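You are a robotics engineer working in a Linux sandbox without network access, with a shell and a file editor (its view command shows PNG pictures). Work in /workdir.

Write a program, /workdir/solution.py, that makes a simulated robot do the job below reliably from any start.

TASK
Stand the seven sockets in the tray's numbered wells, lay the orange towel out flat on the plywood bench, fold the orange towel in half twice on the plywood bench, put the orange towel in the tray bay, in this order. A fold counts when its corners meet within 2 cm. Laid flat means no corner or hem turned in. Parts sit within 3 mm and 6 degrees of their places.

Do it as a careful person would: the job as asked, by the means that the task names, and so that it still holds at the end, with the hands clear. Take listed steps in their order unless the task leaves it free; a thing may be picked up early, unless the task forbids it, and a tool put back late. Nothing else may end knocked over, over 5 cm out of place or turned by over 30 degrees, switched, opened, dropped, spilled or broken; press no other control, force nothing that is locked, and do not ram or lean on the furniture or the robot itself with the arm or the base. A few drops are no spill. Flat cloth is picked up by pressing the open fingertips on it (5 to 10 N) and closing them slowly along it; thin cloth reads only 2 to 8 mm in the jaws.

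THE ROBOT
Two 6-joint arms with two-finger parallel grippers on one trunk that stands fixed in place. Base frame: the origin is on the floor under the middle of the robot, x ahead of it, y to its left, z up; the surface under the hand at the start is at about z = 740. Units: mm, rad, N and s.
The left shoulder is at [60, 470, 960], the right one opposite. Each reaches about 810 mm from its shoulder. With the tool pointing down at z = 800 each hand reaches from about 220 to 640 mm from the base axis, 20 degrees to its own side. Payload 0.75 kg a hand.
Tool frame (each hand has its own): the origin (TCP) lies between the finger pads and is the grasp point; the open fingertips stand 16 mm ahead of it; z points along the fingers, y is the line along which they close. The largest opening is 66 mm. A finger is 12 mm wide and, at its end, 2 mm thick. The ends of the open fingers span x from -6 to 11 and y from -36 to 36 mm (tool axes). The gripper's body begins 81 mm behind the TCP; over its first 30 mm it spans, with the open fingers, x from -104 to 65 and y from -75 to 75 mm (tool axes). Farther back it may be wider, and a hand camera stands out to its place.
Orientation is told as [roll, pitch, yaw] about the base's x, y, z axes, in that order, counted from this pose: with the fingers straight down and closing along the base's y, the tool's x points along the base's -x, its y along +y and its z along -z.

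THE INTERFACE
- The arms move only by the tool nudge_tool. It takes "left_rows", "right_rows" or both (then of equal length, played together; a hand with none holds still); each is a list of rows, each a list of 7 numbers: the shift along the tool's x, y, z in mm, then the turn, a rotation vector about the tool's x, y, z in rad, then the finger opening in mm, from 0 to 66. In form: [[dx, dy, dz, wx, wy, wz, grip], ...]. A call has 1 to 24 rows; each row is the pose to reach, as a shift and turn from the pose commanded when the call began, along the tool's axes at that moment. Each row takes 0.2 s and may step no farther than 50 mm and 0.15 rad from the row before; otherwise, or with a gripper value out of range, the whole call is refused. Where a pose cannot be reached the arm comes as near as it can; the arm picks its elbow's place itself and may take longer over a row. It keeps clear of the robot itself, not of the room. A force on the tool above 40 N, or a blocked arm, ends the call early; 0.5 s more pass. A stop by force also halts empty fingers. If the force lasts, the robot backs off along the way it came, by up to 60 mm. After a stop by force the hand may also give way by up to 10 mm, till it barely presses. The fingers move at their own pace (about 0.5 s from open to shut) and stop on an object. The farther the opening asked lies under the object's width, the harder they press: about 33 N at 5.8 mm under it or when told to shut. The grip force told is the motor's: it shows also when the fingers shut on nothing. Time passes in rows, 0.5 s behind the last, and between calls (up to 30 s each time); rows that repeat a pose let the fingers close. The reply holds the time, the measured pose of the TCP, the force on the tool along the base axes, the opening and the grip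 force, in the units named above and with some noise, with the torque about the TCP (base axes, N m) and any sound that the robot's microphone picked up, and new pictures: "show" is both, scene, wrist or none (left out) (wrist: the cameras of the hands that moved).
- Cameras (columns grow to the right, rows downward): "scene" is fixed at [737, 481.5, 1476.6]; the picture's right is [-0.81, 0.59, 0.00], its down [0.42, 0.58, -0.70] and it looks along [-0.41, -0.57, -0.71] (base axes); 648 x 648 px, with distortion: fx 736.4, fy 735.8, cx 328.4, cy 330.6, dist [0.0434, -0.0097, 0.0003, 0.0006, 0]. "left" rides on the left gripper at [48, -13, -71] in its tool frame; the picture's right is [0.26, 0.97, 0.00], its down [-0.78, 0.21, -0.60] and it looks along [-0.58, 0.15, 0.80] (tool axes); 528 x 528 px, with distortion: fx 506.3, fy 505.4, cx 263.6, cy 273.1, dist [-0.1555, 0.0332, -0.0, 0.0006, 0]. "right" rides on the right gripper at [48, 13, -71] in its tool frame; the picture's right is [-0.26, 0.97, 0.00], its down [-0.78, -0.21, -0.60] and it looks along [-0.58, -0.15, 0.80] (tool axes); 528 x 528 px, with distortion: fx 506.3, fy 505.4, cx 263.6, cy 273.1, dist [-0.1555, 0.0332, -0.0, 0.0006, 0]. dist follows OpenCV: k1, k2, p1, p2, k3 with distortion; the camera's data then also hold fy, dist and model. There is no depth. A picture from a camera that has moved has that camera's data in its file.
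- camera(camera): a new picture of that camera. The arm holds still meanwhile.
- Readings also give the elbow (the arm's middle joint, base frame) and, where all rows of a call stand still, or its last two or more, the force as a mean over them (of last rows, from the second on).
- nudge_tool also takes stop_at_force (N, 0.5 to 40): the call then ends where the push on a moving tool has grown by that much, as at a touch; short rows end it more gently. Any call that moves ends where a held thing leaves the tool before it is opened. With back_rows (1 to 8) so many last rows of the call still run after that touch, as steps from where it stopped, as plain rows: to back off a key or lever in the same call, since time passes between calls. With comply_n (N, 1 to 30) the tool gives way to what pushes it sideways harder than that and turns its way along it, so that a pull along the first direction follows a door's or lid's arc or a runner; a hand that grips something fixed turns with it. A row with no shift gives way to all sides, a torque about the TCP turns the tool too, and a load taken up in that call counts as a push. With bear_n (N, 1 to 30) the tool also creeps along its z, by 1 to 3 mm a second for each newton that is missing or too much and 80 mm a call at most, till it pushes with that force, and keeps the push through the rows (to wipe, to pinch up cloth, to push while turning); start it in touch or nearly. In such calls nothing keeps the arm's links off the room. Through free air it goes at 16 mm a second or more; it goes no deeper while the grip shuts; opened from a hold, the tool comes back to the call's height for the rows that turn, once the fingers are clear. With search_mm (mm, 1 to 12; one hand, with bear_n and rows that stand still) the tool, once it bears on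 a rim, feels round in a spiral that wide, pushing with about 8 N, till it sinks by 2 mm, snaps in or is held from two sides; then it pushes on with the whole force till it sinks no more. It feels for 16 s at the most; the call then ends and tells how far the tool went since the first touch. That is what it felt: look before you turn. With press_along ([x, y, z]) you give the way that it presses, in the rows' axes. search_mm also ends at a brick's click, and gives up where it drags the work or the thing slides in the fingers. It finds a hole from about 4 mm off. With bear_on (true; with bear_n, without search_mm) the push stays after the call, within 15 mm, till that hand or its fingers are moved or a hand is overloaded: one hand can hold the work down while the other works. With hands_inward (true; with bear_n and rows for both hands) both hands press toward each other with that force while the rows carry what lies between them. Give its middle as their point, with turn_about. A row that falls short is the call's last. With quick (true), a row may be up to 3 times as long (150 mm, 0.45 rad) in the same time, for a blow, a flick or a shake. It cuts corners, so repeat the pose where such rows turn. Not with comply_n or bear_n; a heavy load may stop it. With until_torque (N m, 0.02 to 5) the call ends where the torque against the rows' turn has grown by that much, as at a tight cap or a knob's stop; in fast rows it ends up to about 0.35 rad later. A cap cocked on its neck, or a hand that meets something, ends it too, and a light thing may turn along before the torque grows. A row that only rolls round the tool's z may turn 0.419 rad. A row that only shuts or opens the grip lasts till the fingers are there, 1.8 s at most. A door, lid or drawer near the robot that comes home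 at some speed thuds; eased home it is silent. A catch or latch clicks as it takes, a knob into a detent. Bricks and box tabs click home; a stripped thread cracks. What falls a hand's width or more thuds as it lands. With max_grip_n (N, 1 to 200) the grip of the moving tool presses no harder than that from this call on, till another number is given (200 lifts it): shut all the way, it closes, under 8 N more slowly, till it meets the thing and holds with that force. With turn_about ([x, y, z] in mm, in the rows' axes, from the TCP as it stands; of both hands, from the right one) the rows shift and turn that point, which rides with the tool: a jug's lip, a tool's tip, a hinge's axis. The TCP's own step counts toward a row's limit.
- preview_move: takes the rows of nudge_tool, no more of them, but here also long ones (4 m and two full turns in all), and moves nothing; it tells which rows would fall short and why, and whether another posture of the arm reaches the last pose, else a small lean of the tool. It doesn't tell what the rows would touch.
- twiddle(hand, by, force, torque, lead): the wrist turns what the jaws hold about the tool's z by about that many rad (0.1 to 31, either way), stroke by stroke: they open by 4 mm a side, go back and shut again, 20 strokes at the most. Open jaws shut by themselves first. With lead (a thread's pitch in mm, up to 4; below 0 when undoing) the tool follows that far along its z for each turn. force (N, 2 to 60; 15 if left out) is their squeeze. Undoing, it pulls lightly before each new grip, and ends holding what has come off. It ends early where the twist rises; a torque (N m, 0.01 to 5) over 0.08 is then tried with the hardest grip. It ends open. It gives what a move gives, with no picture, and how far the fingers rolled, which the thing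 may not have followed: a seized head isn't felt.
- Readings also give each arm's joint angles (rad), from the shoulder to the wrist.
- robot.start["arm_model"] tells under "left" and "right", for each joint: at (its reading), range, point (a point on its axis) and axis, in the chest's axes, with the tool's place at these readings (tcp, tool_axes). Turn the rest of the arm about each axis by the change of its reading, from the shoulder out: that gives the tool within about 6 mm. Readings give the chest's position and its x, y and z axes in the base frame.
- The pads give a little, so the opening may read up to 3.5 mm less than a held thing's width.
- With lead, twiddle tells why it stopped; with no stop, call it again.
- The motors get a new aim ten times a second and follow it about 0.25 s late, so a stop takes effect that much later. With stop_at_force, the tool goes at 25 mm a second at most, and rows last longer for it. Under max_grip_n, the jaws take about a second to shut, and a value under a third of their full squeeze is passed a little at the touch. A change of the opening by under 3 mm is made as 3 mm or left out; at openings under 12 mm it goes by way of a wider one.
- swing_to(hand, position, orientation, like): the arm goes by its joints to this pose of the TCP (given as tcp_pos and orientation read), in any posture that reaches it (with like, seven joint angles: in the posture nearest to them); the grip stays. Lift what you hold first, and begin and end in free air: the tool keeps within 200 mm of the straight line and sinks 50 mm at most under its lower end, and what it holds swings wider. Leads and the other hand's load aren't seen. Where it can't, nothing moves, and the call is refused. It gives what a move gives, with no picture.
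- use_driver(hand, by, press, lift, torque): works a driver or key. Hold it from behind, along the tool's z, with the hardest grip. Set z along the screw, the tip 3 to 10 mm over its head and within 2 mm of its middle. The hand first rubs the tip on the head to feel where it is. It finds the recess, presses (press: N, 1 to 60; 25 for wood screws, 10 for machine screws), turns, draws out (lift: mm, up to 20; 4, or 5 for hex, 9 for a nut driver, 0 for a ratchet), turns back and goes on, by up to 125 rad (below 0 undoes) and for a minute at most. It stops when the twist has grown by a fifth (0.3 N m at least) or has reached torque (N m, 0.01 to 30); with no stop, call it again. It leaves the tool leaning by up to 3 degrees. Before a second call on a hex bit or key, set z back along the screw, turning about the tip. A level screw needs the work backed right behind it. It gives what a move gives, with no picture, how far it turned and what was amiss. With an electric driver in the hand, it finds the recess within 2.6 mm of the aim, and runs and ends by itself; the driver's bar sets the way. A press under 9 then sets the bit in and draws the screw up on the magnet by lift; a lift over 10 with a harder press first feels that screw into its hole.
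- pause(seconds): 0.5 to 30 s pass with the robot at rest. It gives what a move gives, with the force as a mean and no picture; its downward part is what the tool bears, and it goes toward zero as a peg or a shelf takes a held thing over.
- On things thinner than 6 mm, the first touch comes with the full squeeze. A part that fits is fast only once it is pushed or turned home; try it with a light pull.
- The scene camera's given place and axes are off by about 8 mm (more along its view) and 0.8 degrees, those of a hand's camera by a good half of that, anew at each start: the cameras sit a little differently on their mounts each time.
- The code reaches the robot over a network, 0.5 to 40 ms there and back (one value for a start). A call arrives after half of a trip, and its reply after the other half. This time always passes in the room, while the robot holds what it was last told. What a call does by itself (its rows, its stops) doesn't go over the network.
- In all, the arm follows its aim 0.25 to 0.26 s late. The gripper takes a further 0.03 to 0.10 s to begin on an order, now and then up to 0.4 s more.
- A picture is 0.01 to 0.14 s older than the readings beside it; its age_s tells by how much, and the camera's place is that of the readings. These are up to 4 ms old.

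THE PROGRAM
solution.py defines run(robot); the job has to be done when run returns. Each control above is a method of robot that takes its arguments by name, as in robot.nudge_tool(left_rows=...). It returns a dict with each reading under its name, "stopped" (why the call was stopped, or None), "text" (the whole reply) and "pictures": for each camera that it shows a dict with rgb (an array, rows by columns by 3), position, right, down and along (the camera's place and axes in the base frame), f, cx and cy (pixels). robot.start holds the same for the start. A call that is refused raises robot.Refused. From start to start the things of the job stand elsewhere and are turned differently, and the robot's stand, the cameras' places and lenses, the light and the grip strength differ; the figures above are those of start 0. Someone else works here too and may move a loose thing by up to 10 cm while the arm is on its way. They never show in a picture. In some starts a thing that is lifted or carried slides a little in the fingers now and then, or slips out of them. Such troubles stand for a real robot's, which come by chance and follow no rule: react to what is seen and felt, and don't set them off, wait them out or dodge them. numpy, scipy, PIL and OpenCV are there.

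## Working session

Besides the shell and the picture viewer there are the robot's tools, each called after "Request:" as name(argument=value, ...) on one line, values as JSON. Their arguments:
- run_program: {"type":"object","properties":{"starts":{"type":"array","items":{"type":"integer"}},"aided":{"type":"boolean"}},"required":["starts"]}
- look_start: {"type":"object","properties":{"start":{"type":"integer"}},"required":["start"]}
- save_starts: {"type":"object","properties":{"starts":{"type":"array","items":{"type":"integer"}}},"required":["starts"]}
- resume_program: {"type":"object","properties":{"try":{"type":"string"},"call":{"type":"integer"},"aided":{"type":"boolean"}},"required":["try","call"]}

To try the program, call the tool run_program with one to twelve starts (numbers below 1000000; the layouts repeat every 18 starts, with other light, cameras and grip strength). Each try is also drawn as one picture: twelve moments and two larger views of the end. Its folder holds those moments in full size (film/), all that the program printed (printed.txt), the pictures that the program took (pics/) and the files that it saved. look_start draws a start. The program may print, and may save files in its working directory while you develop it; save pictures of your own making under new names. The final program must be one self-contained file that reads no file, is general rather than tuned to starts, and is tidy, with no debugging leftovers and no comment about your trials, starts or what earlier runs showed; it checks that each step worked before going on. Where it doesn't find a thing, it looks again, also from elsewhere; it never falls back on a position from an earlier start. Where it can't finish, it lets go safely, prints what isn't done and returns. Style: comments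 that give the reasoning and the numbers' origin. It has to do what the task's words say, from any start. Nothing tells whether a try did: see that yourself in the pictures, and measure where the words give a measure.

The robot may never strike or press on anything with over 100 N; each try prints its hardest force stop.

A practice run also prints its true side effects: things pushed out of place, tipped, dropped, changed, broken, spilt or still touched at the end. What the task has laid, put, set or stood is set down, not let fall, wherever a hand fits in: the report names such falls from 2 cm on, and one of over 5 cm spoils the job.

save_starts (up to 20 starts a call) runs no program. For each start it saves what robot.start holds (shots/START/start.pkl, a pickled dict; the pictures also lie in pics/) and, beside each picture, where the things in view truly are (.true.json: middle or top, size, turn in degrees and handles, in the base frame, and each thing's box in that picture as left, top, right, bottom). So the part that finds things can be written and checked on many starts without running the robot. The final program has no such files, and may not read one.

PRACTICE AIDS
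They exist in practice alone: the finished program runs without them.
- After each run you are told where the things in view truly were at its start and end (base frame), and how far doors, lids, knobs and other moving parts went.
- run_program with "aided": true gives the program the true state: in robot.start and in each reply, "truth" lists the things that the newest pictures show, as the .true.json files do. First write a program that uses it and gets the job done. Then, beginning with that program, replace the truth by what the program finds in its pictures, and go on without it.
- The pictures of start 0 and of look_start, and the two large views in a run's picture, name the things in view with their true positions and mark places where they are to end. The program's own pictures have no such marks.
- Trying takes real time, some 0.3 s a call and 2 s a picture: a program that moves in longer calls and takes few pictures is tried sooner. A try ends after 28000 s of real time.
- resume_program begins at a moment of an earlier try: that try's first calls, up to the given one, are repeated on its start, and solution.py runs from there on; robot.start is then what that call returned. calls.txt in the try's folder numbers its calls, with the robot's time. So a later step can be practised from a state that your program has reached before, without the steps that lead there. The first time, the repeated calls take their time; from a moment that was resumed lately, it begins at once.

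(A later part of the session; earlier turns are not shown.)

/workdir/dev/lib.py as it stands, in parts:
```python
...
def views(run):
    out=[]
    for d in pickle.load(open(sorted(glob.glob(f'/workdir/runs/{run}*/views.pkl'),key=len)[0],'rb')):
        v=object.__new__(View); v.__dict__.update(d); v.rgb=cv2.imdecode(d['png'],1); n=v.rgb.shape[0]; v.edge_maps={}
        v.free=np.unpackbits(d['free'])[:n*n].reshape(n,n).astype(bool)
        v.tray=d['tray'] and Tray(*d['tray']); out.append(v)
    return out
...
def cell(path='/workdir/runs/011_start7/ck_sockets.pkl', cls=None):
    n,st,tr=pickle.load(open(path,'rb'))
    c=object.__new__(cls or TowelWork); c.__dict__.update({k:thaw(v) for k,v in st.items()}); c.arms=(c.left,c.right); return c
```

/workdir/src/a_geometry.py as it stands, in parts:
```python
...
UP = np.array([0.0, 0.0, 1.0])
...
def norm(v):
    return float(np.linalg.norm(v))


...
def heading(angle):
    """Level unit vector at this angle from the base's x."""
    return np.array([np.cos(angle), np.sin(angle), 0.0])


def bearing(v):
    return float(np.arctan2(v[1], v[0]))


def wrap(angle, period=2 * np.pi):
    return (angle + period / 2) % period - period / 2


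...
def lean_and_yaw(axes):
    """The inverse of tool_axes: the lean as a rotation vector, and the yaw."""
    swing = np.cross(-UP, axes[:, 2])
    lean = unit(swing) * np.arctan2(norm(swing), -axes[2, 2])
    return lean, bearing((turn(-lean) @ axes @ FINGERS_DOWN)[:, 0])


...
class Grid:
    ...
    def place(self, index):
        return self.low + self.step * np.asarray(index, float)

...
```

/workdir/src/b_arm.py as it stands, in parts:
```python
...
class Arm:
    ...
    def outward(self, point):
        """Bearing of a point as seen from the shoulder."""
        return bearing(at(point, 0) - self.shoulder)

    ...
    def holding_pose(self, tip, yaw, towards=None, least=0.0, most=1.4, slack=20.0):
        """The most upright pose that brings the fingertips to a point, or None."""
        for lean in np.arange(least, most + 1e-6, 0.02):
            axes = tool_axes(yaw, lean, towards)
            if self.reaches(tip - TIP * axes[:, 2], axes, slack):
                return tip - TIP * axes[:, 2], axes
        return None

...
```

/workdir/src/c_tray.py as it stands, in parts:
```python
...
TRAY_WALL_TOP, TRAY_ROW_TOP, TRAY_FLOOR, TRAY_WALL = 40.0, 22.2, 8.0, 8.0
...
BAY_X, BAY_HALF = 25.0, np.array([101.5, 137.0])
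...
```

View /tmp/o.png

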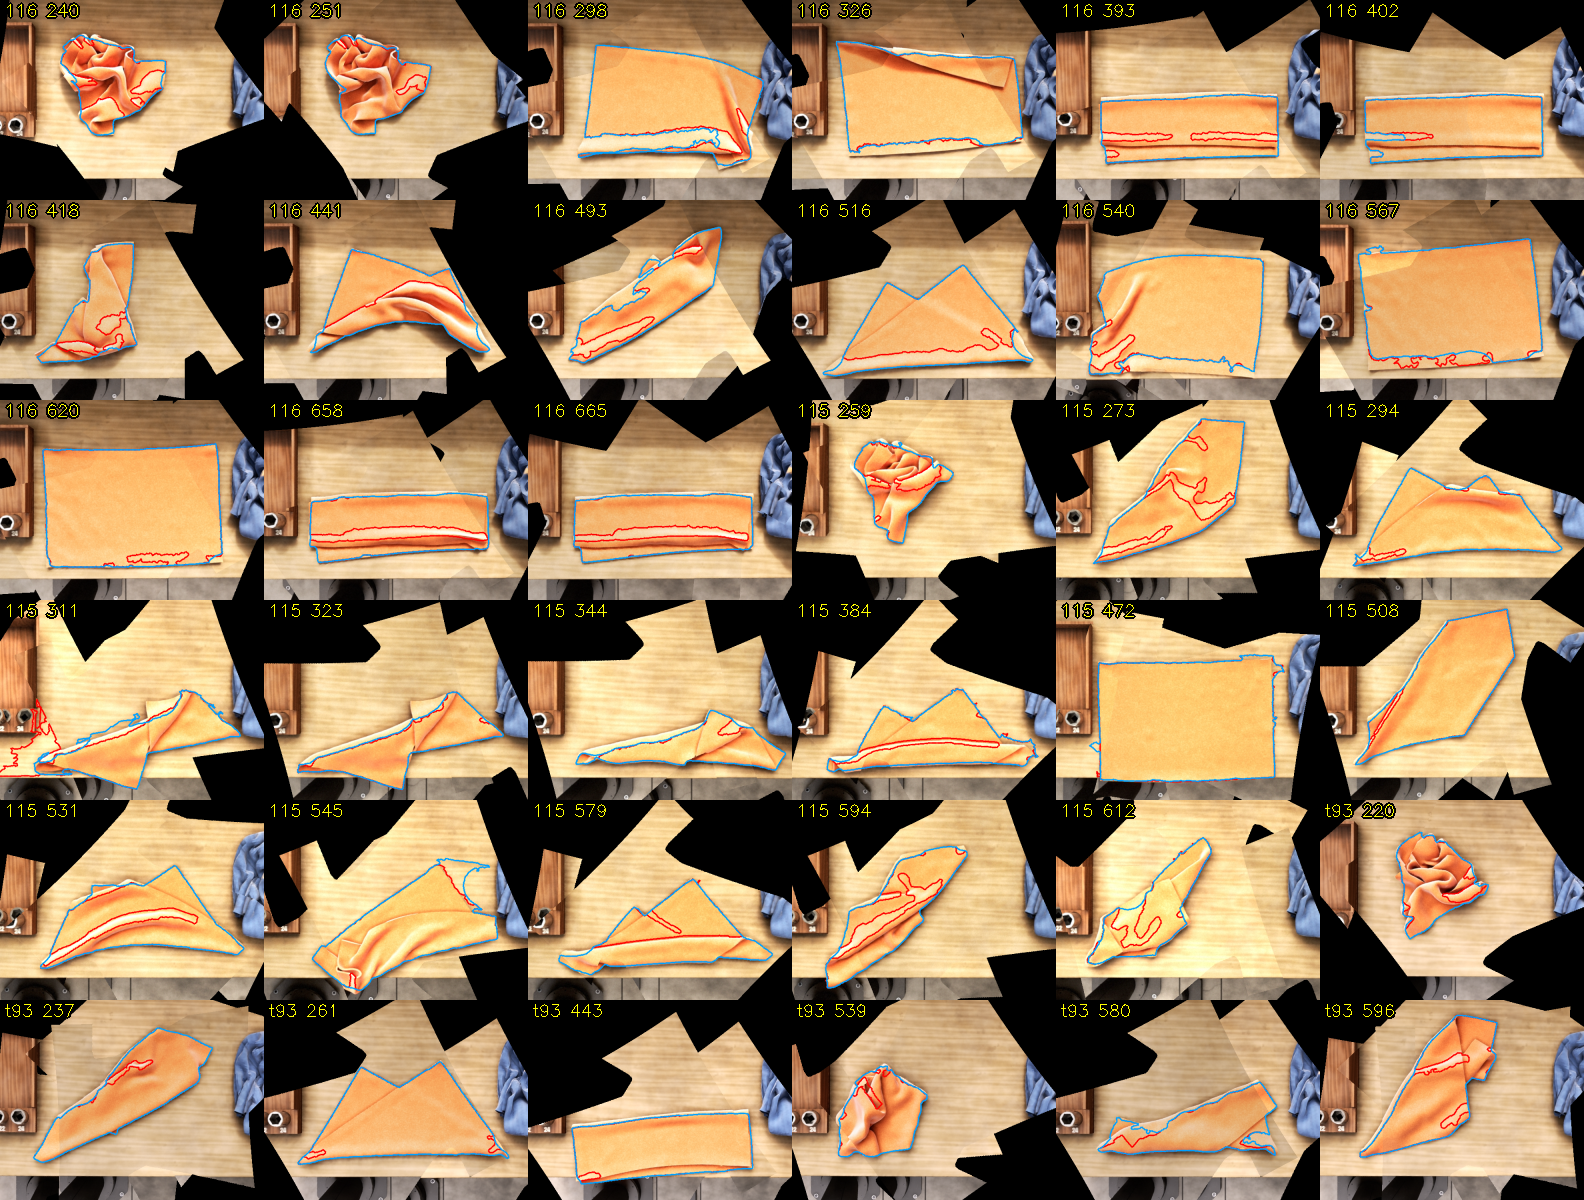

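```bash
cd /workdir; cat dev/r5.py; python3 dev/r5.py 048 | cut -c1-230 | head -150
```

```text
import pickle, glob, sys, numpy as np
I=lambda a: 'None' if a is None or a is False else str(np.round(np.array(a,float)).astype(int).tolist()).replace(' ','')
skip=sys.argv[2].split(',') if len(sys.argv)>2 else []
for f in sorted(glob.glob(f'/workdir/runs/{sys.argv[1]}*/rec.pkl')):
    print('==',f.split('/')[-2])
    for r in pickle.load(open(f,'rb')):
        n=r['note']; T=r['T']; ix=r['idx']; s=f"#{r['call']} {n}"; P=r['P']
        if n in skip: continue
        if n in('f1 start',): print(s,f"t{r['t']:.0f}",I(r['outline'][:2,:2]),*[f'{k}={v}' for k,v in P.items() if k not in('path','limit','how','lead')]); continue
        if not ix: continue
        if n=='al start': print(s,'wanted',I(r['wanted'])); continue
        if n=='f2 start': continue
        if n=='al seen':
            e=None if not r['seen'] else np.array(r['seen'])-np.array([T[ix['lower'],:2],T[ix['upper'],:2]])
            print(s,'err',I(e),'off',I((T[ix['upper']]-T[ix['lower']])[:,:2])); continue
        if n in('packet seen','bay seen'):
            print(s,f"top {I(r['top'])} outer {I(r['outer'])} est {I(r.get('est'))} SPREAD {np.linalg.norm(T[:,None,:2]-T[:,:2],axis=2).max():.0f}"); continue
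        s+=f" lo{I(T[ix['lower']])} up{I(T[ix['upper']])}"
        if n.split()[1] in('over','pinched','missed'): k=r['tips'][:,2]<200; s+=f" tip{I(r['tips'][k])} g{np.round(np.array(r['gaps'])[k],1).tolist()}"
        print(s)
== 048_start112
#329 f1 start t585 [[40,17],[39,458]] pname=low roll=-0.58 open=54.0 sroll=-0.3 sz=19
#352 f1 drawn lo[[63,27,5],[64,463,6]] up[[180,28,74],[186,467,69]]
#356 hem over lo[[61,28,6],[64,463,6]] up[[109,23,25],[116,464,24]] tip[[112,44,20],[114,444,20]] g[4.3, 4.3]
#359 hem laid lo[[61,28,5],[63,462,6]] up[[83,31,11],[82,461,9]]
#374 al seen err [[[-2,0],[-2,-1]],[[1,-1],[-4,-2]]] off [[22,3],[19,-1]]
#375 al start wanted [[59,19],[54,450]]
#387 al pinched lo[[61,31,3],[61,462,7]] up[[90,37,22],[91,457,21]] tip[[95,55,3],[91,435,4]] g[3.2, 2.9]
#393 hem over lo[[51,28,3],[59,462,6]] up[[78,20,36],[71,452,32]] tip[[74,41,19],[67,430,16]] g[2.9, 2.5]
#396 hem laid lo[[51,28,3],[60,462,6]] up[[62,21,19],[55,453,15]]
#411 al seen err [[[1,-1],[-2,-2]],[[1,-1],[-2,0]]] off [[11,-7],[-5,-9]]
#419 f2 pinched lo[[50,37,3],[71,470,9]] up[[61,30,18],[63,462,19]] tip[[102,447,4]] g[9.0]
#424 f2 over lo[[49,29,3],[74,43,32]] up[[60,21,10],[61,39,19]] tip[[100,36,30]] g[4.3]
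#427 f2 laid lo[[49,29,3],[69,32,23]] up[[60,21,9],[59,33,16]]
#435 packet seen top [67,31] outer [52,20] est [[52,27],[63,20],[62,20],[67,31]] SPREAD 20
#442 st pinched lo[[85,29,7],[88,59,52]] up[[92,37,31],[87,56,46]] tip[[125,67,8]] g[12.2]
#447 st over lo[[224,-256,11],[234,-228,75]] up[[232,-246,53],[228,-230,71]] tip[[263,-216,28]] g[9.0]
#450 st laid lo[[210,-258,11],[225,-259,29]] up[[224,-266,17],[225,-265,23]]
#455 bay seen top [226,-264,32] outer [218,-269,32] est None SPREAD 17
#578 f1 start t1096 [[42,22],[55,462]] pname=low roll=-0.4 open=54.0 sroll=0.0 sz=15
#601 f1 drawn lo[[56,32,3],[70,468,4]] up[[178,31,73],[185,469,69]]
#605 hem over lo[[56,32,3],[69,468,4]] up[[108,26,28],[115,466,22]] tip[[113,45,22],[114,446,19]] g[4.0, 4.0]
#608 hem laid lo[[56,32,3],[66,466,5]] up[[86,25,10],[83,457,9]]
#623 al seen err [[[0,1],[-3,-1]],[[0,0],[-2,-1]]] off [[30,-7],[17,-9]]
#624 al start wanted [[56,24],[56,454]]
#636 al pinched lo[[56,33,3],[64,463,6]] up[[94,31,21],[88,453,20]] tip[[98,53,3],[94,431,4]] g[3.6, 2.9]
#642 hem over lo[[51,32,3],[63,464,5]] up[[74,23,35],[71,459,31]] tip[[71,48,19],[68,434,16]] g[3.6, 2.5]
#645 hem laid lo[[51,32,3],[63,464,4]] up[[58,24,14],[57,458,17]]
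#660 al seen err [[[1,-3],[-3,-2]],[[0,0],[-2,-1]]] off [[7,-8],[-6,-6]]
#668 f2 pinched lo[[51,37,3],[70,469,5]] up[[58,30,14],[60,463,15]] tip[[104,449,4]] g[8.6]
#673 f2 over lo[[50,30,3],[75,61,34]] up[[57,22,10],[62,38,14]] tip[[99,42,29]] g[4.3]
#676 f2 laid lo[[50,30,3],[68,44,32]] up[[57,23,10],[60,36,15]]
#684 packet seen top [68,44] outer [52,23] est [[52,29],[58,24],[63,23],[68,44]] SPREAD 24
#691 st pinched lo[[87,37,16],[95,68,48]] up[[85,44,38],[88,60,47]] tip[[119,65,7]] g[11.9]
#696 st over lo[[217,-250,21],[235,-205,62]] up[[229,-234,56],[232,-221,62]] tip[[262,-212,24]] g[10.4]
#699 st laid lo[[215,-256,11],[223,-249,34]] up[[219,-265,17],[225,-261,23]]
#704 bay seen top [225,-249,32] outer [222,-263,32] est None SPREAD 16
== 048_start113
#339 f1 start t563 [[35,21],[33,457]] pname=steep roll=-0.58 open=46.0 sroll=0.0 sz=15
#362 f1 drawn lo[[65,26,4],[55,464,3]] up[[173,31,65],[181,468,88]]
#366 hem over lo[[54,30,5],[55,464,3]] up[[105,25,13],[111,463,37]] tip[[112,47,10],[112,444,17]] g[3.7, 2.7]
#369 hem laid lo[[58,26,4],[55,463,3]] up[[96,26,11],[79,459,13]]
#385 al seen err [[[1,4],[3,0]],[[14,2],[4,-1]]] off [[38,0],[24,-4]]
#386 al start wanted [[59,21],[51,452]]
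#399 al pinched lo[[64,27,5],[56,460,3]] up[[99,41,14],[91,453,22]] tip[[119,56,6],[97,433,3]] g[4.2, 2.6]
#405 hem over lo[[45,24,3],[54,460,3]] up[[51,34,12],[64,450,33]] tip[[72,48,9],[65,425,19]] g[4.2, 2.4]
#408 hem laid lo[[47,23,3],[54,460,3]] up[[44,30,8],[46,448,16]]
#424 al seen err [[[7,-2],[1,-1]],[[3,-4],[3,1]]] off [[-3,7],[-8,-12]]
#432 f2 pinched lo[[46,30,3],[64,453,3]] up[[43,36,8],[56,440,31]] tip[[97,438,2]] g[5.1]
#437 f2 over lo[[45,26,3],[77,64,34]] up[[43,31,8],[47,39,26]] tip[[93,42,29]] g[4.5]
#440 f2 laid lo[[45,26,3],[64,40,47]] up[[43,31,8],[48,35,26]]
#449 packet seen top [60,41] outer [48,26] est [[54,21],[47,26],[54,26],[60,41]] SPREAD 24
#457 st pinched lo[[67,37,3],[66,49,47]] up[[61,38,9],[64,36,15]] tip[[113,62,8]] g[13.9]
#462 st over lo[[194,-233,11],[209,-207,57]] up[[211,-242,16],[213,-233,34]] tip[[262,-211,27]] g[9.3]
#465 st laid lo[[194,-238,11],[205,-230,48]] up[[208,-249,16],[207,-243,29]]
#470 bay seen top [205,-229,32] outer [193,-247,32] est None SPREAD 19
#649 f1 start t1250 [[33,18],[23,455]] pname=steep roll=-0.4 open=46.0 sroll=-0.3 sz=15
#671 f1 drawn lo[[68,23,5],[54,456,3]] up[[167,39,65],[178,466,86]]
#675 hem over lo[[58,26,5],[54,456,3]] up[[101,31,8],[111,460,40]] tip[[113,47,9],[112,442,18]] g[3.8, 2.6]
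#678 hem laid lo[[65,20,5],[54,453,3]] up[[95,17,9],[77,449,14]]
#694 al seen err [[[0,5],[3,1]],[[1,1],[2,0]]] off [[30,-3],[23,-4]]
#695 al start wanted [[65,16],[50,443]]
#707 al pinched lo[[68,20,5],[51,453,3]] up[[103,21,20],[84,445,23]] tip[[107,46,4],[92,424,3]] g[2.9, 2.7]
#713 hem over lo[[60,19,4],[49,453,3]] up[[81,14,34],[64,444,37]] tip[[80,41,20],[65,421,19]] g[2.9, 2.6]
#716 hem laid lo[[60,19,4],[50,453,3]] up[[66,13,11],[47,445,16]]
#732 al seen err [[[3,1],[4,0]],[[2,3],[4,0]]] off [[6,-6],[-3,-8]]
#740 f2 pinched lo[[60,26,4],[64,454,10]] up[[66,21,11],[53,443,25]] tip[[100,436,2]] g[7.8]
#745 f2 over lo[[60,22,3],[73,37,41]] up[[66,16,9],[64,19,20]] tip[[111,39,30]] g[6.7]
#748 f2 laid lo[[60,22,3],[66,27,27]] up[[66,16,8],[62,19,12]]
#755 packet seen top [65,29] outer [63,22] est [[63,20],[68,16],[61,22],[65,29]] SPREAD 11
#763 st pinched lo[[71,46,13],[77,50,45]] up[[79,33,19],[72,38,33]] tip[[107,55,8]] g[12.2]
#768 st over lo[[216,-233,23],[219,-217,65]] up[[222,-235,30],[220,-231,58]] tip[[246,-211,29]] g[9.8]
#771 st laid lo[[218,-241,11],[213,-246,31]] up[[220,-255,11],[217,-255,18]]
#776 bay seen top [211,-247,32] outer [216,-255,32] est None SPREAD 14
== 048_start116
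#355 f1 start t604 [[52,4],[45,439]] pname=steep roll=-0.58 open=46.0 sroll=-0.3 sz=15
#377 f1 drawn lo[[55,30,5],[61,467,3]] up[[173,30,55],[176,466,70]]
#381 hem over lo[[45,35,7],[61,467,3]] up[[103,25,13],[107,461,22]] tip[[114,44,17],[113,440,18]] g[3.9, 4.3]
#384 hem laid lo[[45,35,6],[60,466,3]] up[[89,26,8],[82,459,13]]
#394 al seen err None off [[44,-9],[22,-7]]
#621 f1 start t1248 [[39,37],[60,462]] pname=steep roll=-0.4 open=46.0 sroll=0.0 sz=19
#644 f1 drawn lo[[68,43,3],[84,477,8]] up[[166,41,63],[169,470,56]]
#648 hem over lo[[48,51,3],[84,477,7]] up[[103,33,18],[99,464,8]] tip[[113,50,18],[112,434,16]] g[3.9, 4.7]
#651 hem laid lo[[49,51,3],[80,477,6]] up[[88,31,10],[78,456,10]]
#659 al seen err None off [[39,-20],[-2,-21]]
== 048_start121
#415 f1 start t659 [[46,6],[28,443]] pname=low roll=-0.4 open=54.0 sroll=-0.3 sz=19
#438 f1 drawn lo[[65,16,5],[39,447,3]] up[[173,33,79],[164,466,76]]
#442 hem over lo[[58,18,7],[39,447,3]] up[[107,22,8],[96,459,27]] tip[[118,47,10],[113,441,18]] g[3.5, 3.7]
#445 hem laid lo[[57,18,6],[38,445,3]] up[[92,24,12],[72,454,13]]
#463 al seen err [[[2,4],[16,4]],[[16,0],[14,5]]] off [[35,6],[34,9]]
#464 al start wanted [[59,13],[47,438]]
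#477 al pinched lo[[63,19,4],[35,445,3]] up[[112,31,9],[82,451,22]] tip[[119,57,7],[99,435,5]] g[4.2, 2.5]
#483 hem over lo[[35,16,6],[34,445,3]] up[[65,13,18],[48,432,34]] tip[[73,40,13],[60,417,17]] g[3.9, 2.4]
#486 hem laid lo[[36,16,4],[34,445,3]] up[[45,14,11],[34,432,20]]
#496 al seen err [[[4,2],[8,3]],[[3,2],[12,4]]] off [[9,-2],[0,-13]]
#504 f2 pinched lo[[36,17,4],[52,450,6]] up[[45,16,11],[39,424,26]] tip[[92,433,5]] g[4.5]
#509 f2 over lo[[36,16,4],[68,47,51]] up[[45,14,10],[40,15,29]] tip[[89,31,30]] g[4.3]
#512 f2 laid lo[[36,16,3],[49,15,29]] up[[45,14,8],[42,12,13]]
#519 packet seen top [52,19] outer [42,17] est [[40,18],[48,16],[57,17],[52,19]] SPREAD 13
#527 st pinched lo[[64,23,3],[64,52,57]] up[[64,25,15],[58,27,22]] tip[[110,62,9]] g[13.0]
#532 st over lo[[223,-252,27],[229,-213,83]] up[[234,-249,43],[218,-239,51]] tip[[262,-213,29]] g[7.8]
#535 st laid lo[[223,-265,11],[221,-263,34]] up[[221,-267,16],[214,-264,17]]
#540 bay seen top [218,-266,32] outer [211,-266,32] est None SPREAD 9
#711 f1 start t1325 [[42,13],[31,450]] pname=low roll=-0.4 open=46.0 sroll=-0.3 sz=15
#733 f1 drawn lo[[62,21,3],[51,459,3]] up[[174,25,58],[161,462,69]]
#737 hem over lo[[55,22,3],[51,459,3]] up[[108,16,16],[88,455,18]] tip[[115,43,17],[112,439,17]] g[3.9, 3.5]
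#740 hem laid lo[[56,22,3],[51,458,3]] up[[97,20,11],[70,451,10]]
#750 al seen err [[[66,7],[12,4]],[[26,0],[13,3]]] off [[41,-2],[19,-7]]
#751 al start wanted [[122,20],[56,451]]
#758 al missed lo[[67,22,3],[51,458,3]] up[[105,23,16],[70,451,10]] tip[[133,50,8]] g[0.0]
#772 al seen err [[[2,5],[13,4]],[[2,4],[14,2]]] off [[37,-8],[19,-6]]
#773 al start wanted [[54,19],[57,450]]
#785 al pinched lo[[52,31,5],[49,456,3]] up[[96,25,22],[78,447,21]] tip[[102,49,6],[97,429,6]] g[2.5, 3.4]
#791 hem over lo[[28,26,3],[47,458,3]] up[[62,20,30],[54,449,30]] tip[[64,45,15],[69,429,16]] g[2.5, 3.4]
#794 hem laid lo[[29,26,3],[47,458,3]] up[[49,19,22],[41,448,9]]
#804 al seen err [[[7,2],[14,3]],[[6,2],[14,6]]] off [[20,-7],[-6,-10]]
#805 al start wanted [[36,19],[54,450]]
#817 al pinched lo[[33,25,3],[45,459,3]] up[[61,24,24],[48,445,8]] tip[[67,49,7],[67,430,5]] g[3.0, 2.8]
#823 hem over lo[[9,27,3],[46,458,3]] up[[48,14,29],[54,444,28]] tip[[50,42,15],[68,428,18]] g[2.6, 2.5]
#826 hem laid lo[[9,27,3],[46,458,3]] up[[30,16,21],[39,445,11]]
#836 al seen err [[[5,1],[12,3]],[[5,2],[13,5]]] off [[21,-11],[-7,-13]]
#844 f2 pinched lo[[10,32,3],[60,459,14]] up[[27,23,16],[49,452,17]] tip[[102,440,5]] g[4.2]
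#849 f2 over lo[[9,24,3],[32,35,44]] up[[26,14,11],[23,25,40]] tip[[71,37,29]] g[4.0]
#852 f2 laid lo[[9,24,3],[28,20,23]] up[[26,14,10],[24,8,17]]
#859 packet seen top [33,25] outer [13,13] est [[14,28],[35,18],[27,13],[33,25]] SPREAD 22
#867 st pinched lo[[25,24,3],[48,45,48]] up[[43,26,26],[46,24,38]] tip[[95,50,12]] g[9.3]
#872 st over lo[[157,-94,73],[214,-211,52]] up[[214,-229,28],[206,-230,35]] tip[[261,-213,28]] g[6.8]
#875 st laid lo[[157,-94,72],[209,-226,23]] up[[213,-232,11],[206,-236,16]]
#880 bay seen top [206,-226,32] outer [205,-236,32] est None SPREAD 150
== 048_start125
#369 f1 start t636 [[60,38],[71,458]] pname=low roll=-0.58 open=54.0 sroll=0.0 sz=15
#391 f1 drawn lo[[54,32,7],[60,465,3]] up[[173,31,66],[179,466,66]]
#395 hem over lo[[44,36,7],[60,465,3]] up[[105,24,13],[110,461,25]] tip[[113,44,10],[114,442,22]] g[3.7, 3.7]
#398 hem laid lo[[48,30,7],[60,464,3]] up[[88,21,9],[78,451,9]]
#412 al seen err [[[-1,4],[4,3]],[[1,-2],[4,2]]] off [[40,-9],[18,-13]]
#413 al start wanted [[47,25],[57,456]]
#426 al pinched lo[[44,33,7],[56,462,4]] up[[95,34,16],[83,448,20]] tip[[102,48,8],[94,426,2]] g[2.4, 2.7]
#432 hem over lo[[29,31,7],[54,462,4]] up[[54,34,24],[69,457,37]] tip[[59,49,16],[72,432,21]] g[2.4, 2.4]
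#435 hem laid lo[[29,33,7],[54,462,4]] up[[41,28,18],[54,456,15]]
#453 al seen err [[[3,0],[7,4]],[[2,0],[3,3]]] off [[12,-5],[0,-6]]
#462 f2 pinched lo[[30,40,7],[73,466,12]] up[[41,37,16],[74,440,38]] tip[[106,442,2]] g[4.8]
#467 f2 over lo[[30,39,6],[46,65,37]] up[[40,34,10],[38,40,29]] tip[[84,50,29]] g[4.4]
#470 f2 laid lo[[30,38,6],[39,42,29]] up[[40,34,10],[35,30,16]]
#477 packet seen top [40,42] outer [33,33] est [[32,33],[43,28],[37,33],[40,42]] SPREAD 13
#485 st pinched lo[[52,35,15],[53,73,49]] up[[64,45,28],[56,50,43]] tip[[102,68,10]] g[12.6]
#490 st over lo[[218,-238,20],[217,-199,60]] up[[226,-227,43],[220,-221,61]] tip[[264,-216,27]] g[12.2]
#493 st laid lo[[218,-243,13],[217,-248,34]] up[[228,-250,16],[221,-258,19]]
#500 bay seen top [218,-250,32] outer [220,-259,32] est None SPREAD 15
#672 f1 start t1311 [[32,23],[35,459]] pname=low roll=-0.4 open=54.0 sroll=-0.3 sz=19
```

```bash
cd /workdir/dev; cat w.py; for r in 121:867-881 133:511-545; do awk -F'[][ ]' -v a=${r#*:} 'BEGIN{split(a,q,"-")} $2>=q[1] && $2<=q[2]' ../runs/048_start${r%:*}/log.txt | grep -E "TOWEL|fits|STATE|ATTEMPT|stack|GAP" | cut -c1-260; done; python3 - <<'E'
from lib import *
for run,lo,hi in(('048_start121',867,881),('048_start133',511,545),('048_start125',485,501),('048_start112',442,456)):
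    print(run,[(v.call,v.cam,v.tag) for v in views(run) if lo<=v.call<=hi])
E
```

```text
from lib import *
# w.py ncols RUN:call ... whole pictures
n=int(sys.argv[1]); w=min(528,1584//n); ims=[]; cache={}
for a in sys.argv[2:]:
    r,k=a.split(':')
    if r not in cache: cache[r]={v.call:v for v in views(r)}
    v=cache[r][int(k)]
    ims.append(label(cv2.resize((255*(v.rgb/255.)**.8).astype(np.uint8),(w,w),interpolation=cv2.INTER_AREA),f'{r} {k} {v.cam} {v.tag}'))
while len(ims)%n: ims.append(ims[0]*0)
cv2.imwrite('/tmp/o.png',np.vstack([np.hstack(ims[i:i+n]) for i in range(0,len(ims),n)])[...,::-1])
[867 1586s] TOWEL st pinched [[48, 45, 48], [46, 24, 38], [43, 26, 26], [25, 24, 3]] open 0.25 top 788.00 tips [[95, 50, 12], [87, 336, 270]] [9.3, 65.8]
[872 1597s] TOWEL st over [[214, -211, 52], [206, -230, 35], [214, -229, 28], [157, -94, 73]] open 0.30 top 813.00 tips [[261, -213, 28], [86, 336, 270]] [6.8, 65.8]
[875 1601s] TOWEL st laid [[209, -226, 23], [206, -236, 16], [213, -232, 11], [157, -94, 72]] open 0.31 top 812.00 tips [[263, -236, 91], [86, 337, 270]] [45.6, 65.8]
[877 1606s] STATE bay 0.33
[879 1608s]    stack [(0.84, 2, -3), (0.81, 3, -12)] 0.73
[880 1608s] TOWEL bay seen [[209, -226, 23], [206, -236, 16], [213, -232, 11], [157, -94, 72]] open 0.31 top 812.00 tips [[224, -212, 159], [86, 337, 270]] [65.7, 65.8]
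[880 1608s] ATTEMPT 0 bay None
[511 921s] TOWEL packet seen [[54, 25, 21], [48, 12, 16], [45, 23, 8], [44, 28, 3]] open 0.27 top 779.00 tips [[74, -521, 271], [68, 34, 174]] [66.0, 66.0]
[511 921s] ATTEMPT 0 packet 14.84
[517 934s] pinch right tip [ 361.1 -177.2  747.9] lean 0.37 force [ 1.8  4.7 10.2] GAP 11.30
[518 934s] TOWEL st pinched [[68, 48, 52], [72, 22, 36], [66, 32, 31], [67, 19, 6]] open 0.24 top 792.00 tips [[74, -521, 272], [109, 54, 8]] [66.0, 11.3]
[524 950s] TOWEL st over [[290, -85, 81], [291, -62, 78], [327, -59, 47], [285, -120, 15]] open 0.20 top 821.00 tips [[74, -521, 272], [282, -79, 26]] [66.0, 7.4]
[527 954s] TOWEL st laid [[296, -17, 20], [301, -10, 19], [334, -42, 12], [285, -118, 17]] open 0.23 top 804.00 tips [[74, -521, 272], [282, -51, 77]] [66.0, 46.0]
[531 965s] STATE bay 0.26
[531 965s] fits 217.00 145.00 [ -5.2 -13.9  61.5 -41.4] 40.64 1.02
[531 965s] ATTEMPT 0 bay None
048_start121 [(867, 'scene', 'tell'), (872, 'scene', 'tell'), (875, 'scene', 'tell'), (877, 'left', 'scan'), (879, 'left', 'look_at_stack'), (880, 'scene', 'tell')]
048_start133 [(511, 'scene', 'tell'), (518, 'scene', 'tell'), (524, 'scene', 'tell'), (527, 'scene', 'tell'), (531, 'left', 'scan'), (534, 'right', 'scan'), (536, 'right', 'scan'), (538, 'right', 'scan'), (540, 'right', 'scan')]
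048_start125 [(485, 'scene', 'tell'), (490, 'scene', 'tell'), (493, 'scene', 'tell'), (495, 'left', 'scan'), (497, 'left', 'scan'), (499, 'left', 'look_at_stack'), (500, 'scene', 'tell')]
048_start112 [(442, 'scene', 'tell'), (447, 'scene', 'tell'), (450, 'scene', 'tell'), (452, 'left', 'scan'), (454, 'left', 'look_at_stack'), (455, 'scene', 'tell')]
```

```bash
cd /workdir/dev; python3 w.py 4 048_start121:867 048_start121:872 048_start121:877 048_start121:879 048_start133:518 048_start133:524 048_start133:527 048_start133:531 048_start112:442 048_start112:447 048_start112:452 048_start112:454
```

```text
(no output)
```

View /tmp/o.png

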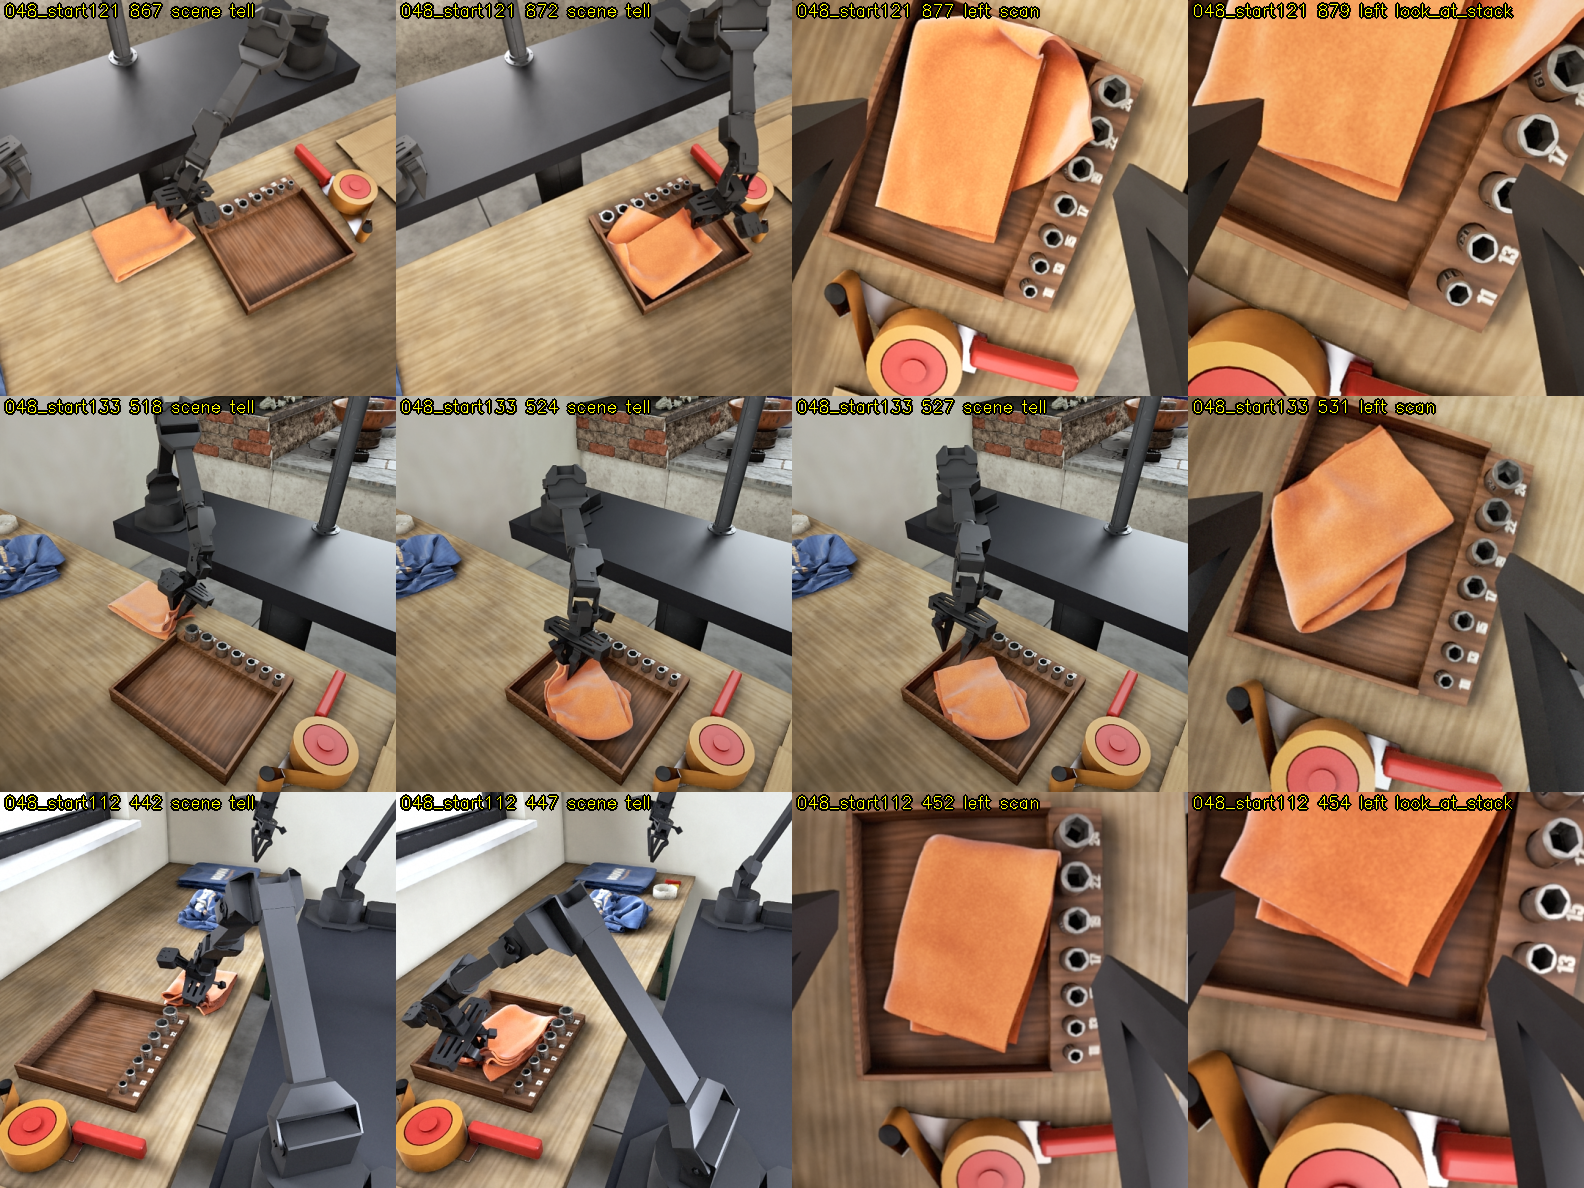

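```bash
cd /workdir; cat src/b_arm.py
```

```text
# ======================================================================================
# The arms
# ======================================================================================

# Tool axes (columns) in the frame of the last link, whose x runs along the fingers.
LINK_TO_TOOL = np.array([[0.0, 0, 1], [0, 1, 0], [-1, 0, 0]])
X_AXIS, Y_AXIS = np.eye(3)[:2]
ROW_MM, ROW_RAD, ROWS = 46.0, 0.135, 24     # a little under nudge_tool's limits

# What lies between the readings and the truth, with the spread to be expected of each.
# Shoulder and elbow are nearly true; the degrees that the tool is off come from the wrist.
JOINTS, TOOL_SHIFT, BASE_SHIFT, CAMERA_TURN = slice(0, 6), slice(6, 9), slice(9, 12), slice(12, 15)
ERROR_SPREAD = np.r_[[0.01] * 3, [0.04] * 3, [5.0] * 3, 3.0, 3.0, 6.0, [0.007] * 3]


def finger_points(opening):
    """Points on the two fingers, which taper to their tips (tool axes; measured in pictures)."""
    return np.array([[(x * (5.4 + 0.19 * s), side * (opening / 2 + y * (2.5 + 0.45 * s)), TIP - s)
                      for s in range(0, 71, 5) for x in (-1, 0, 1) for y in (0, 0.5, 1)] for side in (-1, 1)])


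class Arm:
    """One arm's kinematics, calibration and last command.

    Poses are (position, axes) of the TCP. A read pose is one as the motors tell it; all
    other poses are true ones, in the frame that the calibration shares between the cameras.
    """

    def __init__(self, name, start):
        self.name = name
        self.side = 1 if name == "left" else -1
        model = start["arm_model"][name]
        shoulder, elbow, wrist = (np.array(model["point"][j]) for j in (1, 3, 5))
        self.shoulder = np.array(start["chest position"]) + shoulder @ np.array(start["chest axes"])
        self.upper, self.fore, self.hand = norm(elbow - shoulder), norm(wrist - elbow), norm(model["tcp"] - wrist)
        self.errors = np.zeros(len(ERROR_SPREAD))
        self.note(start)
        self.command = self.read
        self.grip = OPEN
        # The camera's given mount, and its place as the fingertips in its pictures tell it.
        view = View(start["pictures"][name])
        self.mount_pos = self.read[1].T @ (view.pos - self.read[0])
        self.mount_axes = view.axes @ self.read[1]
        self.camera_pos = self.mount_pos.copy()

    def note(self, reply):
        def field(key):
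            return reply[f"{self.name}_{key}"]
        axes = Rotation.from_euler("xyz", field("orientation")).as_matrix() @ FINGERS_DOWN
        self.read = (np.array(field("tcp_pos"), float), axes)
        self.gap = float(field("finger_gap"))
        self.force = np.array(field("ft_force"), float)

    def angles(self, pos, axes):
        """Swing, rise of upper arm and forearm, and the wrist's roll, bend and spin."""
        wrist = pos - self.hand * axes[:, 2] - self.shoulder
        span = min(norm(wrist), self.upper + self.fore - 0.01)
        rise = np.arctan2(wrist[2], norm(wrist[:2]))

        def corner(near, far):
            return np.arccos(np.clip((near ** 2 + span ** 2 - far ** 2) / (2 * near * span), -1, 1))
        swing, fore = bearing(wrist), rise - corner(self.fore, self.upper)
        m = (turn(swing * UP) @ turn(-fore * Y_AXIS)).T @ axes @ LINK_TO_TOOL.T
        return np.array([swing, rise + corner(self.upper, self.fore), fore, np.arctan2(m[1, 0], -m[2, 0]),
                         np.arccos(np.clip(m[0, 0], -1, 1)), np.arctan2(m[0, 1], m[0, 2])])

    def forward(self, angles):
        swing, upper, fore, roll, bend, spin = angles
        out = self.upper * np.cos(upper) + self.fore * np.cos(fore)
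        wrist = out * heading(swing) + (self.upper * np.sin(upper) + self.fore * np.sin(fore)) * UP
        axes = (turn(swing * UP) @ turn(-fore * Y_AXIS) @ turn(roll * X_AXIS) @ turn(bend * Y_AXIS)
                @ turn(spin * X_AXIS) @ LINK_TO_TOOL)
        return self.shoulder + wrist + self.hand * axes[:, 2], axes

    def true_pose(self, read, errors=None):
        errors = self.errors if errors is None else errors
        pos, axes = self.forward(self.angles(*read) + errors[JOINTS])
        return pos + axes @ errors[TOOL_SHIFT] + errors[BASE_SHIFT], axes

    def read_pose(self, pos, axes):
        pos = pos - axes @ self.errors[TOOL_SHIFT] - self.errors[BASE_SHIFT]
        return self.forward(self.angles(pos, axes) - self.errors[JOINTS])

    @property
    def pose(self):
        """Where the tool is."""
        return self.true_pose(self.read)

    @property
    def goal(self):
        """Where the tool is told to be; the soft joints stop some millimetres off it."""
        return self.true_pose(self.command)

    @property
    def tip(self):
        pos, axes = self.pose
        return pos + TIP * axes[:, 2]

    def calibrated(self, view, errors=None):
        """A picture of this hand's camera, with the camera at its true place."""
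        errors = self.errors if errors is None else errors
        axes = view.axes.T @ self.mount_axes
        pos, axes = self.true_pose((view.pos - axes @ self.mount_pos, axes), errors)
        return view.placed(pos + axes @ self.camera_pos, self.mount_axes @ turn(errors[CAMERA_TURN]) @ axes.T)

    def hide_fingers(self, view, opening):
        on_hand = view.placed(self.camera_pos, self.mount_axes)
        for finger in finger_points(opening):
            on_hand.hide(finger, 6)
        view.free = on_hand.free
        return view

    def outward(self, point):
        """Bearing of a point as seen from the shoulder."""
        return bearing(at(point, 0) - self.shoulder)

    def reaches(self, pos, axes, slack=20.0):
        """True if the pose leaves the elbow some slack and the wrist clear of its limits.

        The upper arm stays 0.154 rad over the level at least. The wrist bends by 2.2 rad and
        spins by 3.05 rad at most; nearly straight, its two rolls would swing wildly.
        """
        span = norm(pos - axes @ (self.errors[TOOL_SHIFT] + self.hand * UP) - self.errors[BASE_SHIFT] - self.shoulder)
        if not 200 < span < self.upper + self.fore - slack:
            return False
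        _, upper, _, roll, bend, spin = self.angles(pos, axes)
        return upper > 0.16 + 0.0015 * slack and abs(roll) < 1.3 and 0.25 < bend < 2.05 and abs(spin) < 2.85

    def holding_pose(self, tip, yaw, towards=None, least=0.0, most=1.4, slack=20.0):
        """The most upright pose that brings the fingertips to a point, or None."""
        for lean in np.arange(least, most + 1e-6, 0.02):
            axes = tool_axes(yaw, lean, towards)
            if self.reaches(tip - TIP * axes[:, 2], axes, slack):
                return tip - TIP * axes[:, 2], axes
        return None

    def glide(self, start, end, step=ROW_MM, count=None):
        """Poses along a straight line; the spin keeps within the wrist's range on the way."""
        (lean_a, yaw_a), (lean_b, yaw_b) = lean_and_yaw(start[1]), lean_and_yaw(end[1])
        out_a, out_b = self.outward(start[0]), self.outward(end[0])
        yaw_a, yaw_b = out_a + wrap(yaw_a - out_a), out_b + wrap(yaw_b - out_b)
        sweep = np.hypot(norm(lean_b - lean_a), 1.15 * (yaw_b - yaw_a))
        count = count or max(1, int(np.ceil(max(norm(end[0] - start[0]) / step, sweep / (0.9 * ROW_RAD)))))
        return [(start[0] + k * (end[0] - start[0]),
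                 turn(lean_a + k * (lean_b - lean_a)) @ turn((yaw_a + k * (yaw_b - yaw_a)) * UP) @ FINGERS_DOWN)
                for k in np.arange(1, count + 1) / count]


class Hands:
    """Moves the two arms to true poses and takes calibrated pictures."""

    def __init__(self, robot):
        self.robot = robot
        self.left, self.right = Arm("left", robot.start), Arm("right", robot.start)
        self.arms = (self.left, self.right)
        self.scene_place = None     # the scene camera's true place and axes, once known

    def other(self, arm):
        return self.right if arm is self.left else self.left

    def note(self, reply):
        for arm in self.arms:
            arm.note(reply)
        return reply

    def play(self, paths, grips=None, **options):
        """Run the arms through lists of poses, together. Returns why it stopped, or None.

        grips gives an arm's new opening, as one number or as one for each pose.
        """
        count = max(len(path) for path in paths.values())
        plans = {}
        for arm, path in paths.items():
            grip = np.broadcast_to((grips or {}).get(arm, arm.grip), len(path))
            plan = [(arm.read_pose(*pose), float(np.clip(g, 0, OPEN))) for pose, g in zip(path, grip)]
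            plans[arm] = plan + plan[-1:] * (count - len(plan))
        plans = self.within_limits(plans, 3 if options.get("quick") else 1)
        for first in range(0, len(next(iter(plans.values()))), ROWS):
            rows = {}
            for arm, plan in plans.items():
                pos, axes = arm.command
                rows[arm.name + "_rows"] = [
                    [*map(float, axes.T @ (p - pos)), *map(float, turn_vector(axes.T @ a)), grip]
                    for (p, a), grip in plan[first:first + ROWS]]
                arm.command, arm.grip = plan[first:first + ROWS][-1]
            reply = self.note(self.robot.nudge_tool(**rows, **options))
            dbg_move(self, plans, reply, options)  #DBG
            stopped = reply["stopped"] or ("out of reach" in reply["text"] and "out of reach")
            if stopped or "bear_n" in options:
                for arm in plans:       # the robot has shifted the command to where the tool is
                    arm.command = arm.read
            if stopped:
                return stopped
        return None

    @staticmethod
    def within_limits(plans, pace):
        """Cut rows that are too long into equal parts, alike for both arms."""
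        last = {arm: arm.command for arm in plans}
        out = {arm: [] for arm in plans}
        for rows in zip(*plans.values()):
            steps = {arm: (pose[0] - last[arm][0], turn_vector(pose[1] @ last[arm][1].T))
                     for arm, (pose, _) in zip(plans, rows)}
            parts = 1 + int(max(max(norm(shift) / 49.5, norm(spin) / 0.148) for shift, spin in steps.values()) / pace)
            for arm, (pose, grip) in zip(plans, rows):
                shift, spin = steps[arm]
                out[arm] += [((last[arm][0] + k * shift, turn(k * spin) @ last[arm][1]), grip)
                             for k in np.arange(1, parts + 1) / parts]
                last[arm] = pose
        return out

    def move(self, arm, *poses, grip=None, step=ROW_MM, **options):
        """Move one arm in straight lines through the poses, and let it come to rest."""
        path = [arm.goal]
        for pose in poses:
            path += arm.glide(path[-1], pose, step)
        return self.play({arm: path[1:] + path[-1:]}, None if grip is None else {arm: grip}, **options)

    def creep(self, arm, pose, way, stops, **options):
        """Come to a pose along a direction, halting at these distances before it.

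        Friction leaves the joints behind their command by much the same amount as long as they
        keep their direction, so each step adds the lag that the last one left.
        """
        for distance in stops:
            (pos, axes), (goal_pos, goal_axes) = arm.pose, arm.goal
            self.move(arm, (pose[0] - distance * way + goal_pos - pos, goal_axes @ axes.T @ pose[1]), step=20, **options)
        return arm.pose[0] - pose[0]

    def shift(self, arm, offset, **options):
        pos, axes = arm.goal
        return self.move(arm, (pos + offset, axes), **options)

    def set_grip(self, arm, grip, rows=1, **options):
        return self.play({arm: [arm.goal] * rows}, {arm: grip}, **options)

    def wait(self, seconds):
        self.note(self.robot.pause(seconds=seconds))

    def picture(self, camera):
        return View(self.robot.camera(camera=camera)["pictures"][camera])

    def look(self, arm):
        return arm.hide_fingers(arm.calibrated(self.picture(arm.name)), arm.gap)

    def look_scene(self):
        view = self.picture("scene")
        return view.placed(*self.scene_place) if self.scene_place else view
```

```bash
cd /workdir/dev; cat > s1.py <<'E'
from lib import *
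for run in ('048_start133','048_start121','048_start112','048_start125','048_start113'):
    c=cell(f'/workdir/runs/{run}/ck_sockets.pkl'); print(run,c.tray.pos)
    for arm in c.arms:
        tr=heading(c.tray.yaw-arm.side*np.pi/2); goal=c.tray.place(BAY_X-12,66*arm.side,TRAY_FLOOR)
        out=[]
        for k,z in ((174,255),(174,186),(152,160),(107,135),(67,90),(40,50),(22,28),(0,17)):
            tip=goal+k*tr+z*UP; o=arm.outward(tip); yaw=bearing(tr)+np.pi/2; yaw=o+wrap(yaw-o,np.pi)
            a=arm.holding_pose(tip,yaw,o,most=1.7,slack=10); b=arm.holding_pose(tip,yaw,bearing(tr),most=1.7,slack=10)
            out.append(f"{norm(lean_and_yaw(a[1])[0]) if a else -1:.2f}/{norm(lean_and_yaw(b[1])[0]) if b else -1:.2f}")
        print('  ',arm.name,out)
E
python3 s1.py
```

```text
048_start133 [503.05  20.85 740.  ]
   left ['0.82/1.18', '0.72/1.04', '0.60/0.88', '0.42/0.62', '0.26/0.38', '0.14/0.22', '0.08/0.12', '0.02/0.02']
   right ['1.00/-1.00', '0.90/-1.00', '0.78/1.18', '0.58/0.84', '0.40/0.58', '0.28/0.42', '0.22/0.32', '0.14/0.22']
048_start121 [502.6   82.41 740.  ]
   left ['0.60/0.88', '0.50/0.72', '0.40/0.58', '0.22/0.34', '0.06/0.10', '0.00/0.00', '0.00/0.00', '0.00/0.00']
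   right ['-1.00/-1.00', '-1.00/-1.00', '1.10/-1.00', '0.84/-1.00', '0.62/0.92', '0.50/0.74', '0.42/0.62', '0.34/0.50']
048_start112 [503.88 218.12 740.  ]
   left ['0.22/0.36', '0.10/0.16', '0.00/0.00', '0.00/0.00', '0.00/0.00', '0.00/0.00', '0.00/0.00', '0.00/0.00']
   right ['-1.00/-1.00', '-1.00/-1.00', '-1.00/-1.00', '-1.00/-1.00', '-1.00/-1.00', '-1.00/-1.00', '-1.00/-1.00', '-1.00/-1.00']
048_start125 [560.56 171.29 740.  ]
   left ['0.52/0.90', '0.42/0.72', '0.32/0.58', '0.18/0.34', '0.04/0.08', '0.00/0.00', '0.00/0.00', '0.00/0.00']
   right ['-1.00/-1.00', '-1.00/-1.00', '-1.00/-1.00', '-1.00/-1.00', '-1.00/-1.00', '-1.00/-1.00', '-1.00/-1.00', '-1.00/-1.00']
048_start113 [504.27 166.5  740.  ]
   left ['0.36/0.54', '0.24/0.36', '0.14/0.22', '0.00/0.00', '0.00/0.00', '0.00/0.00', '0.00/0.00', '0.00/0.00']
   right ['-1.00/-1.00', '-1.00/-1.00', '-1.00/-1.00', '-1.00/-1.00', '-1.00/-1.00', '0.96/-1.00', '0.86/-1.00', '0.72/-1.00']
```

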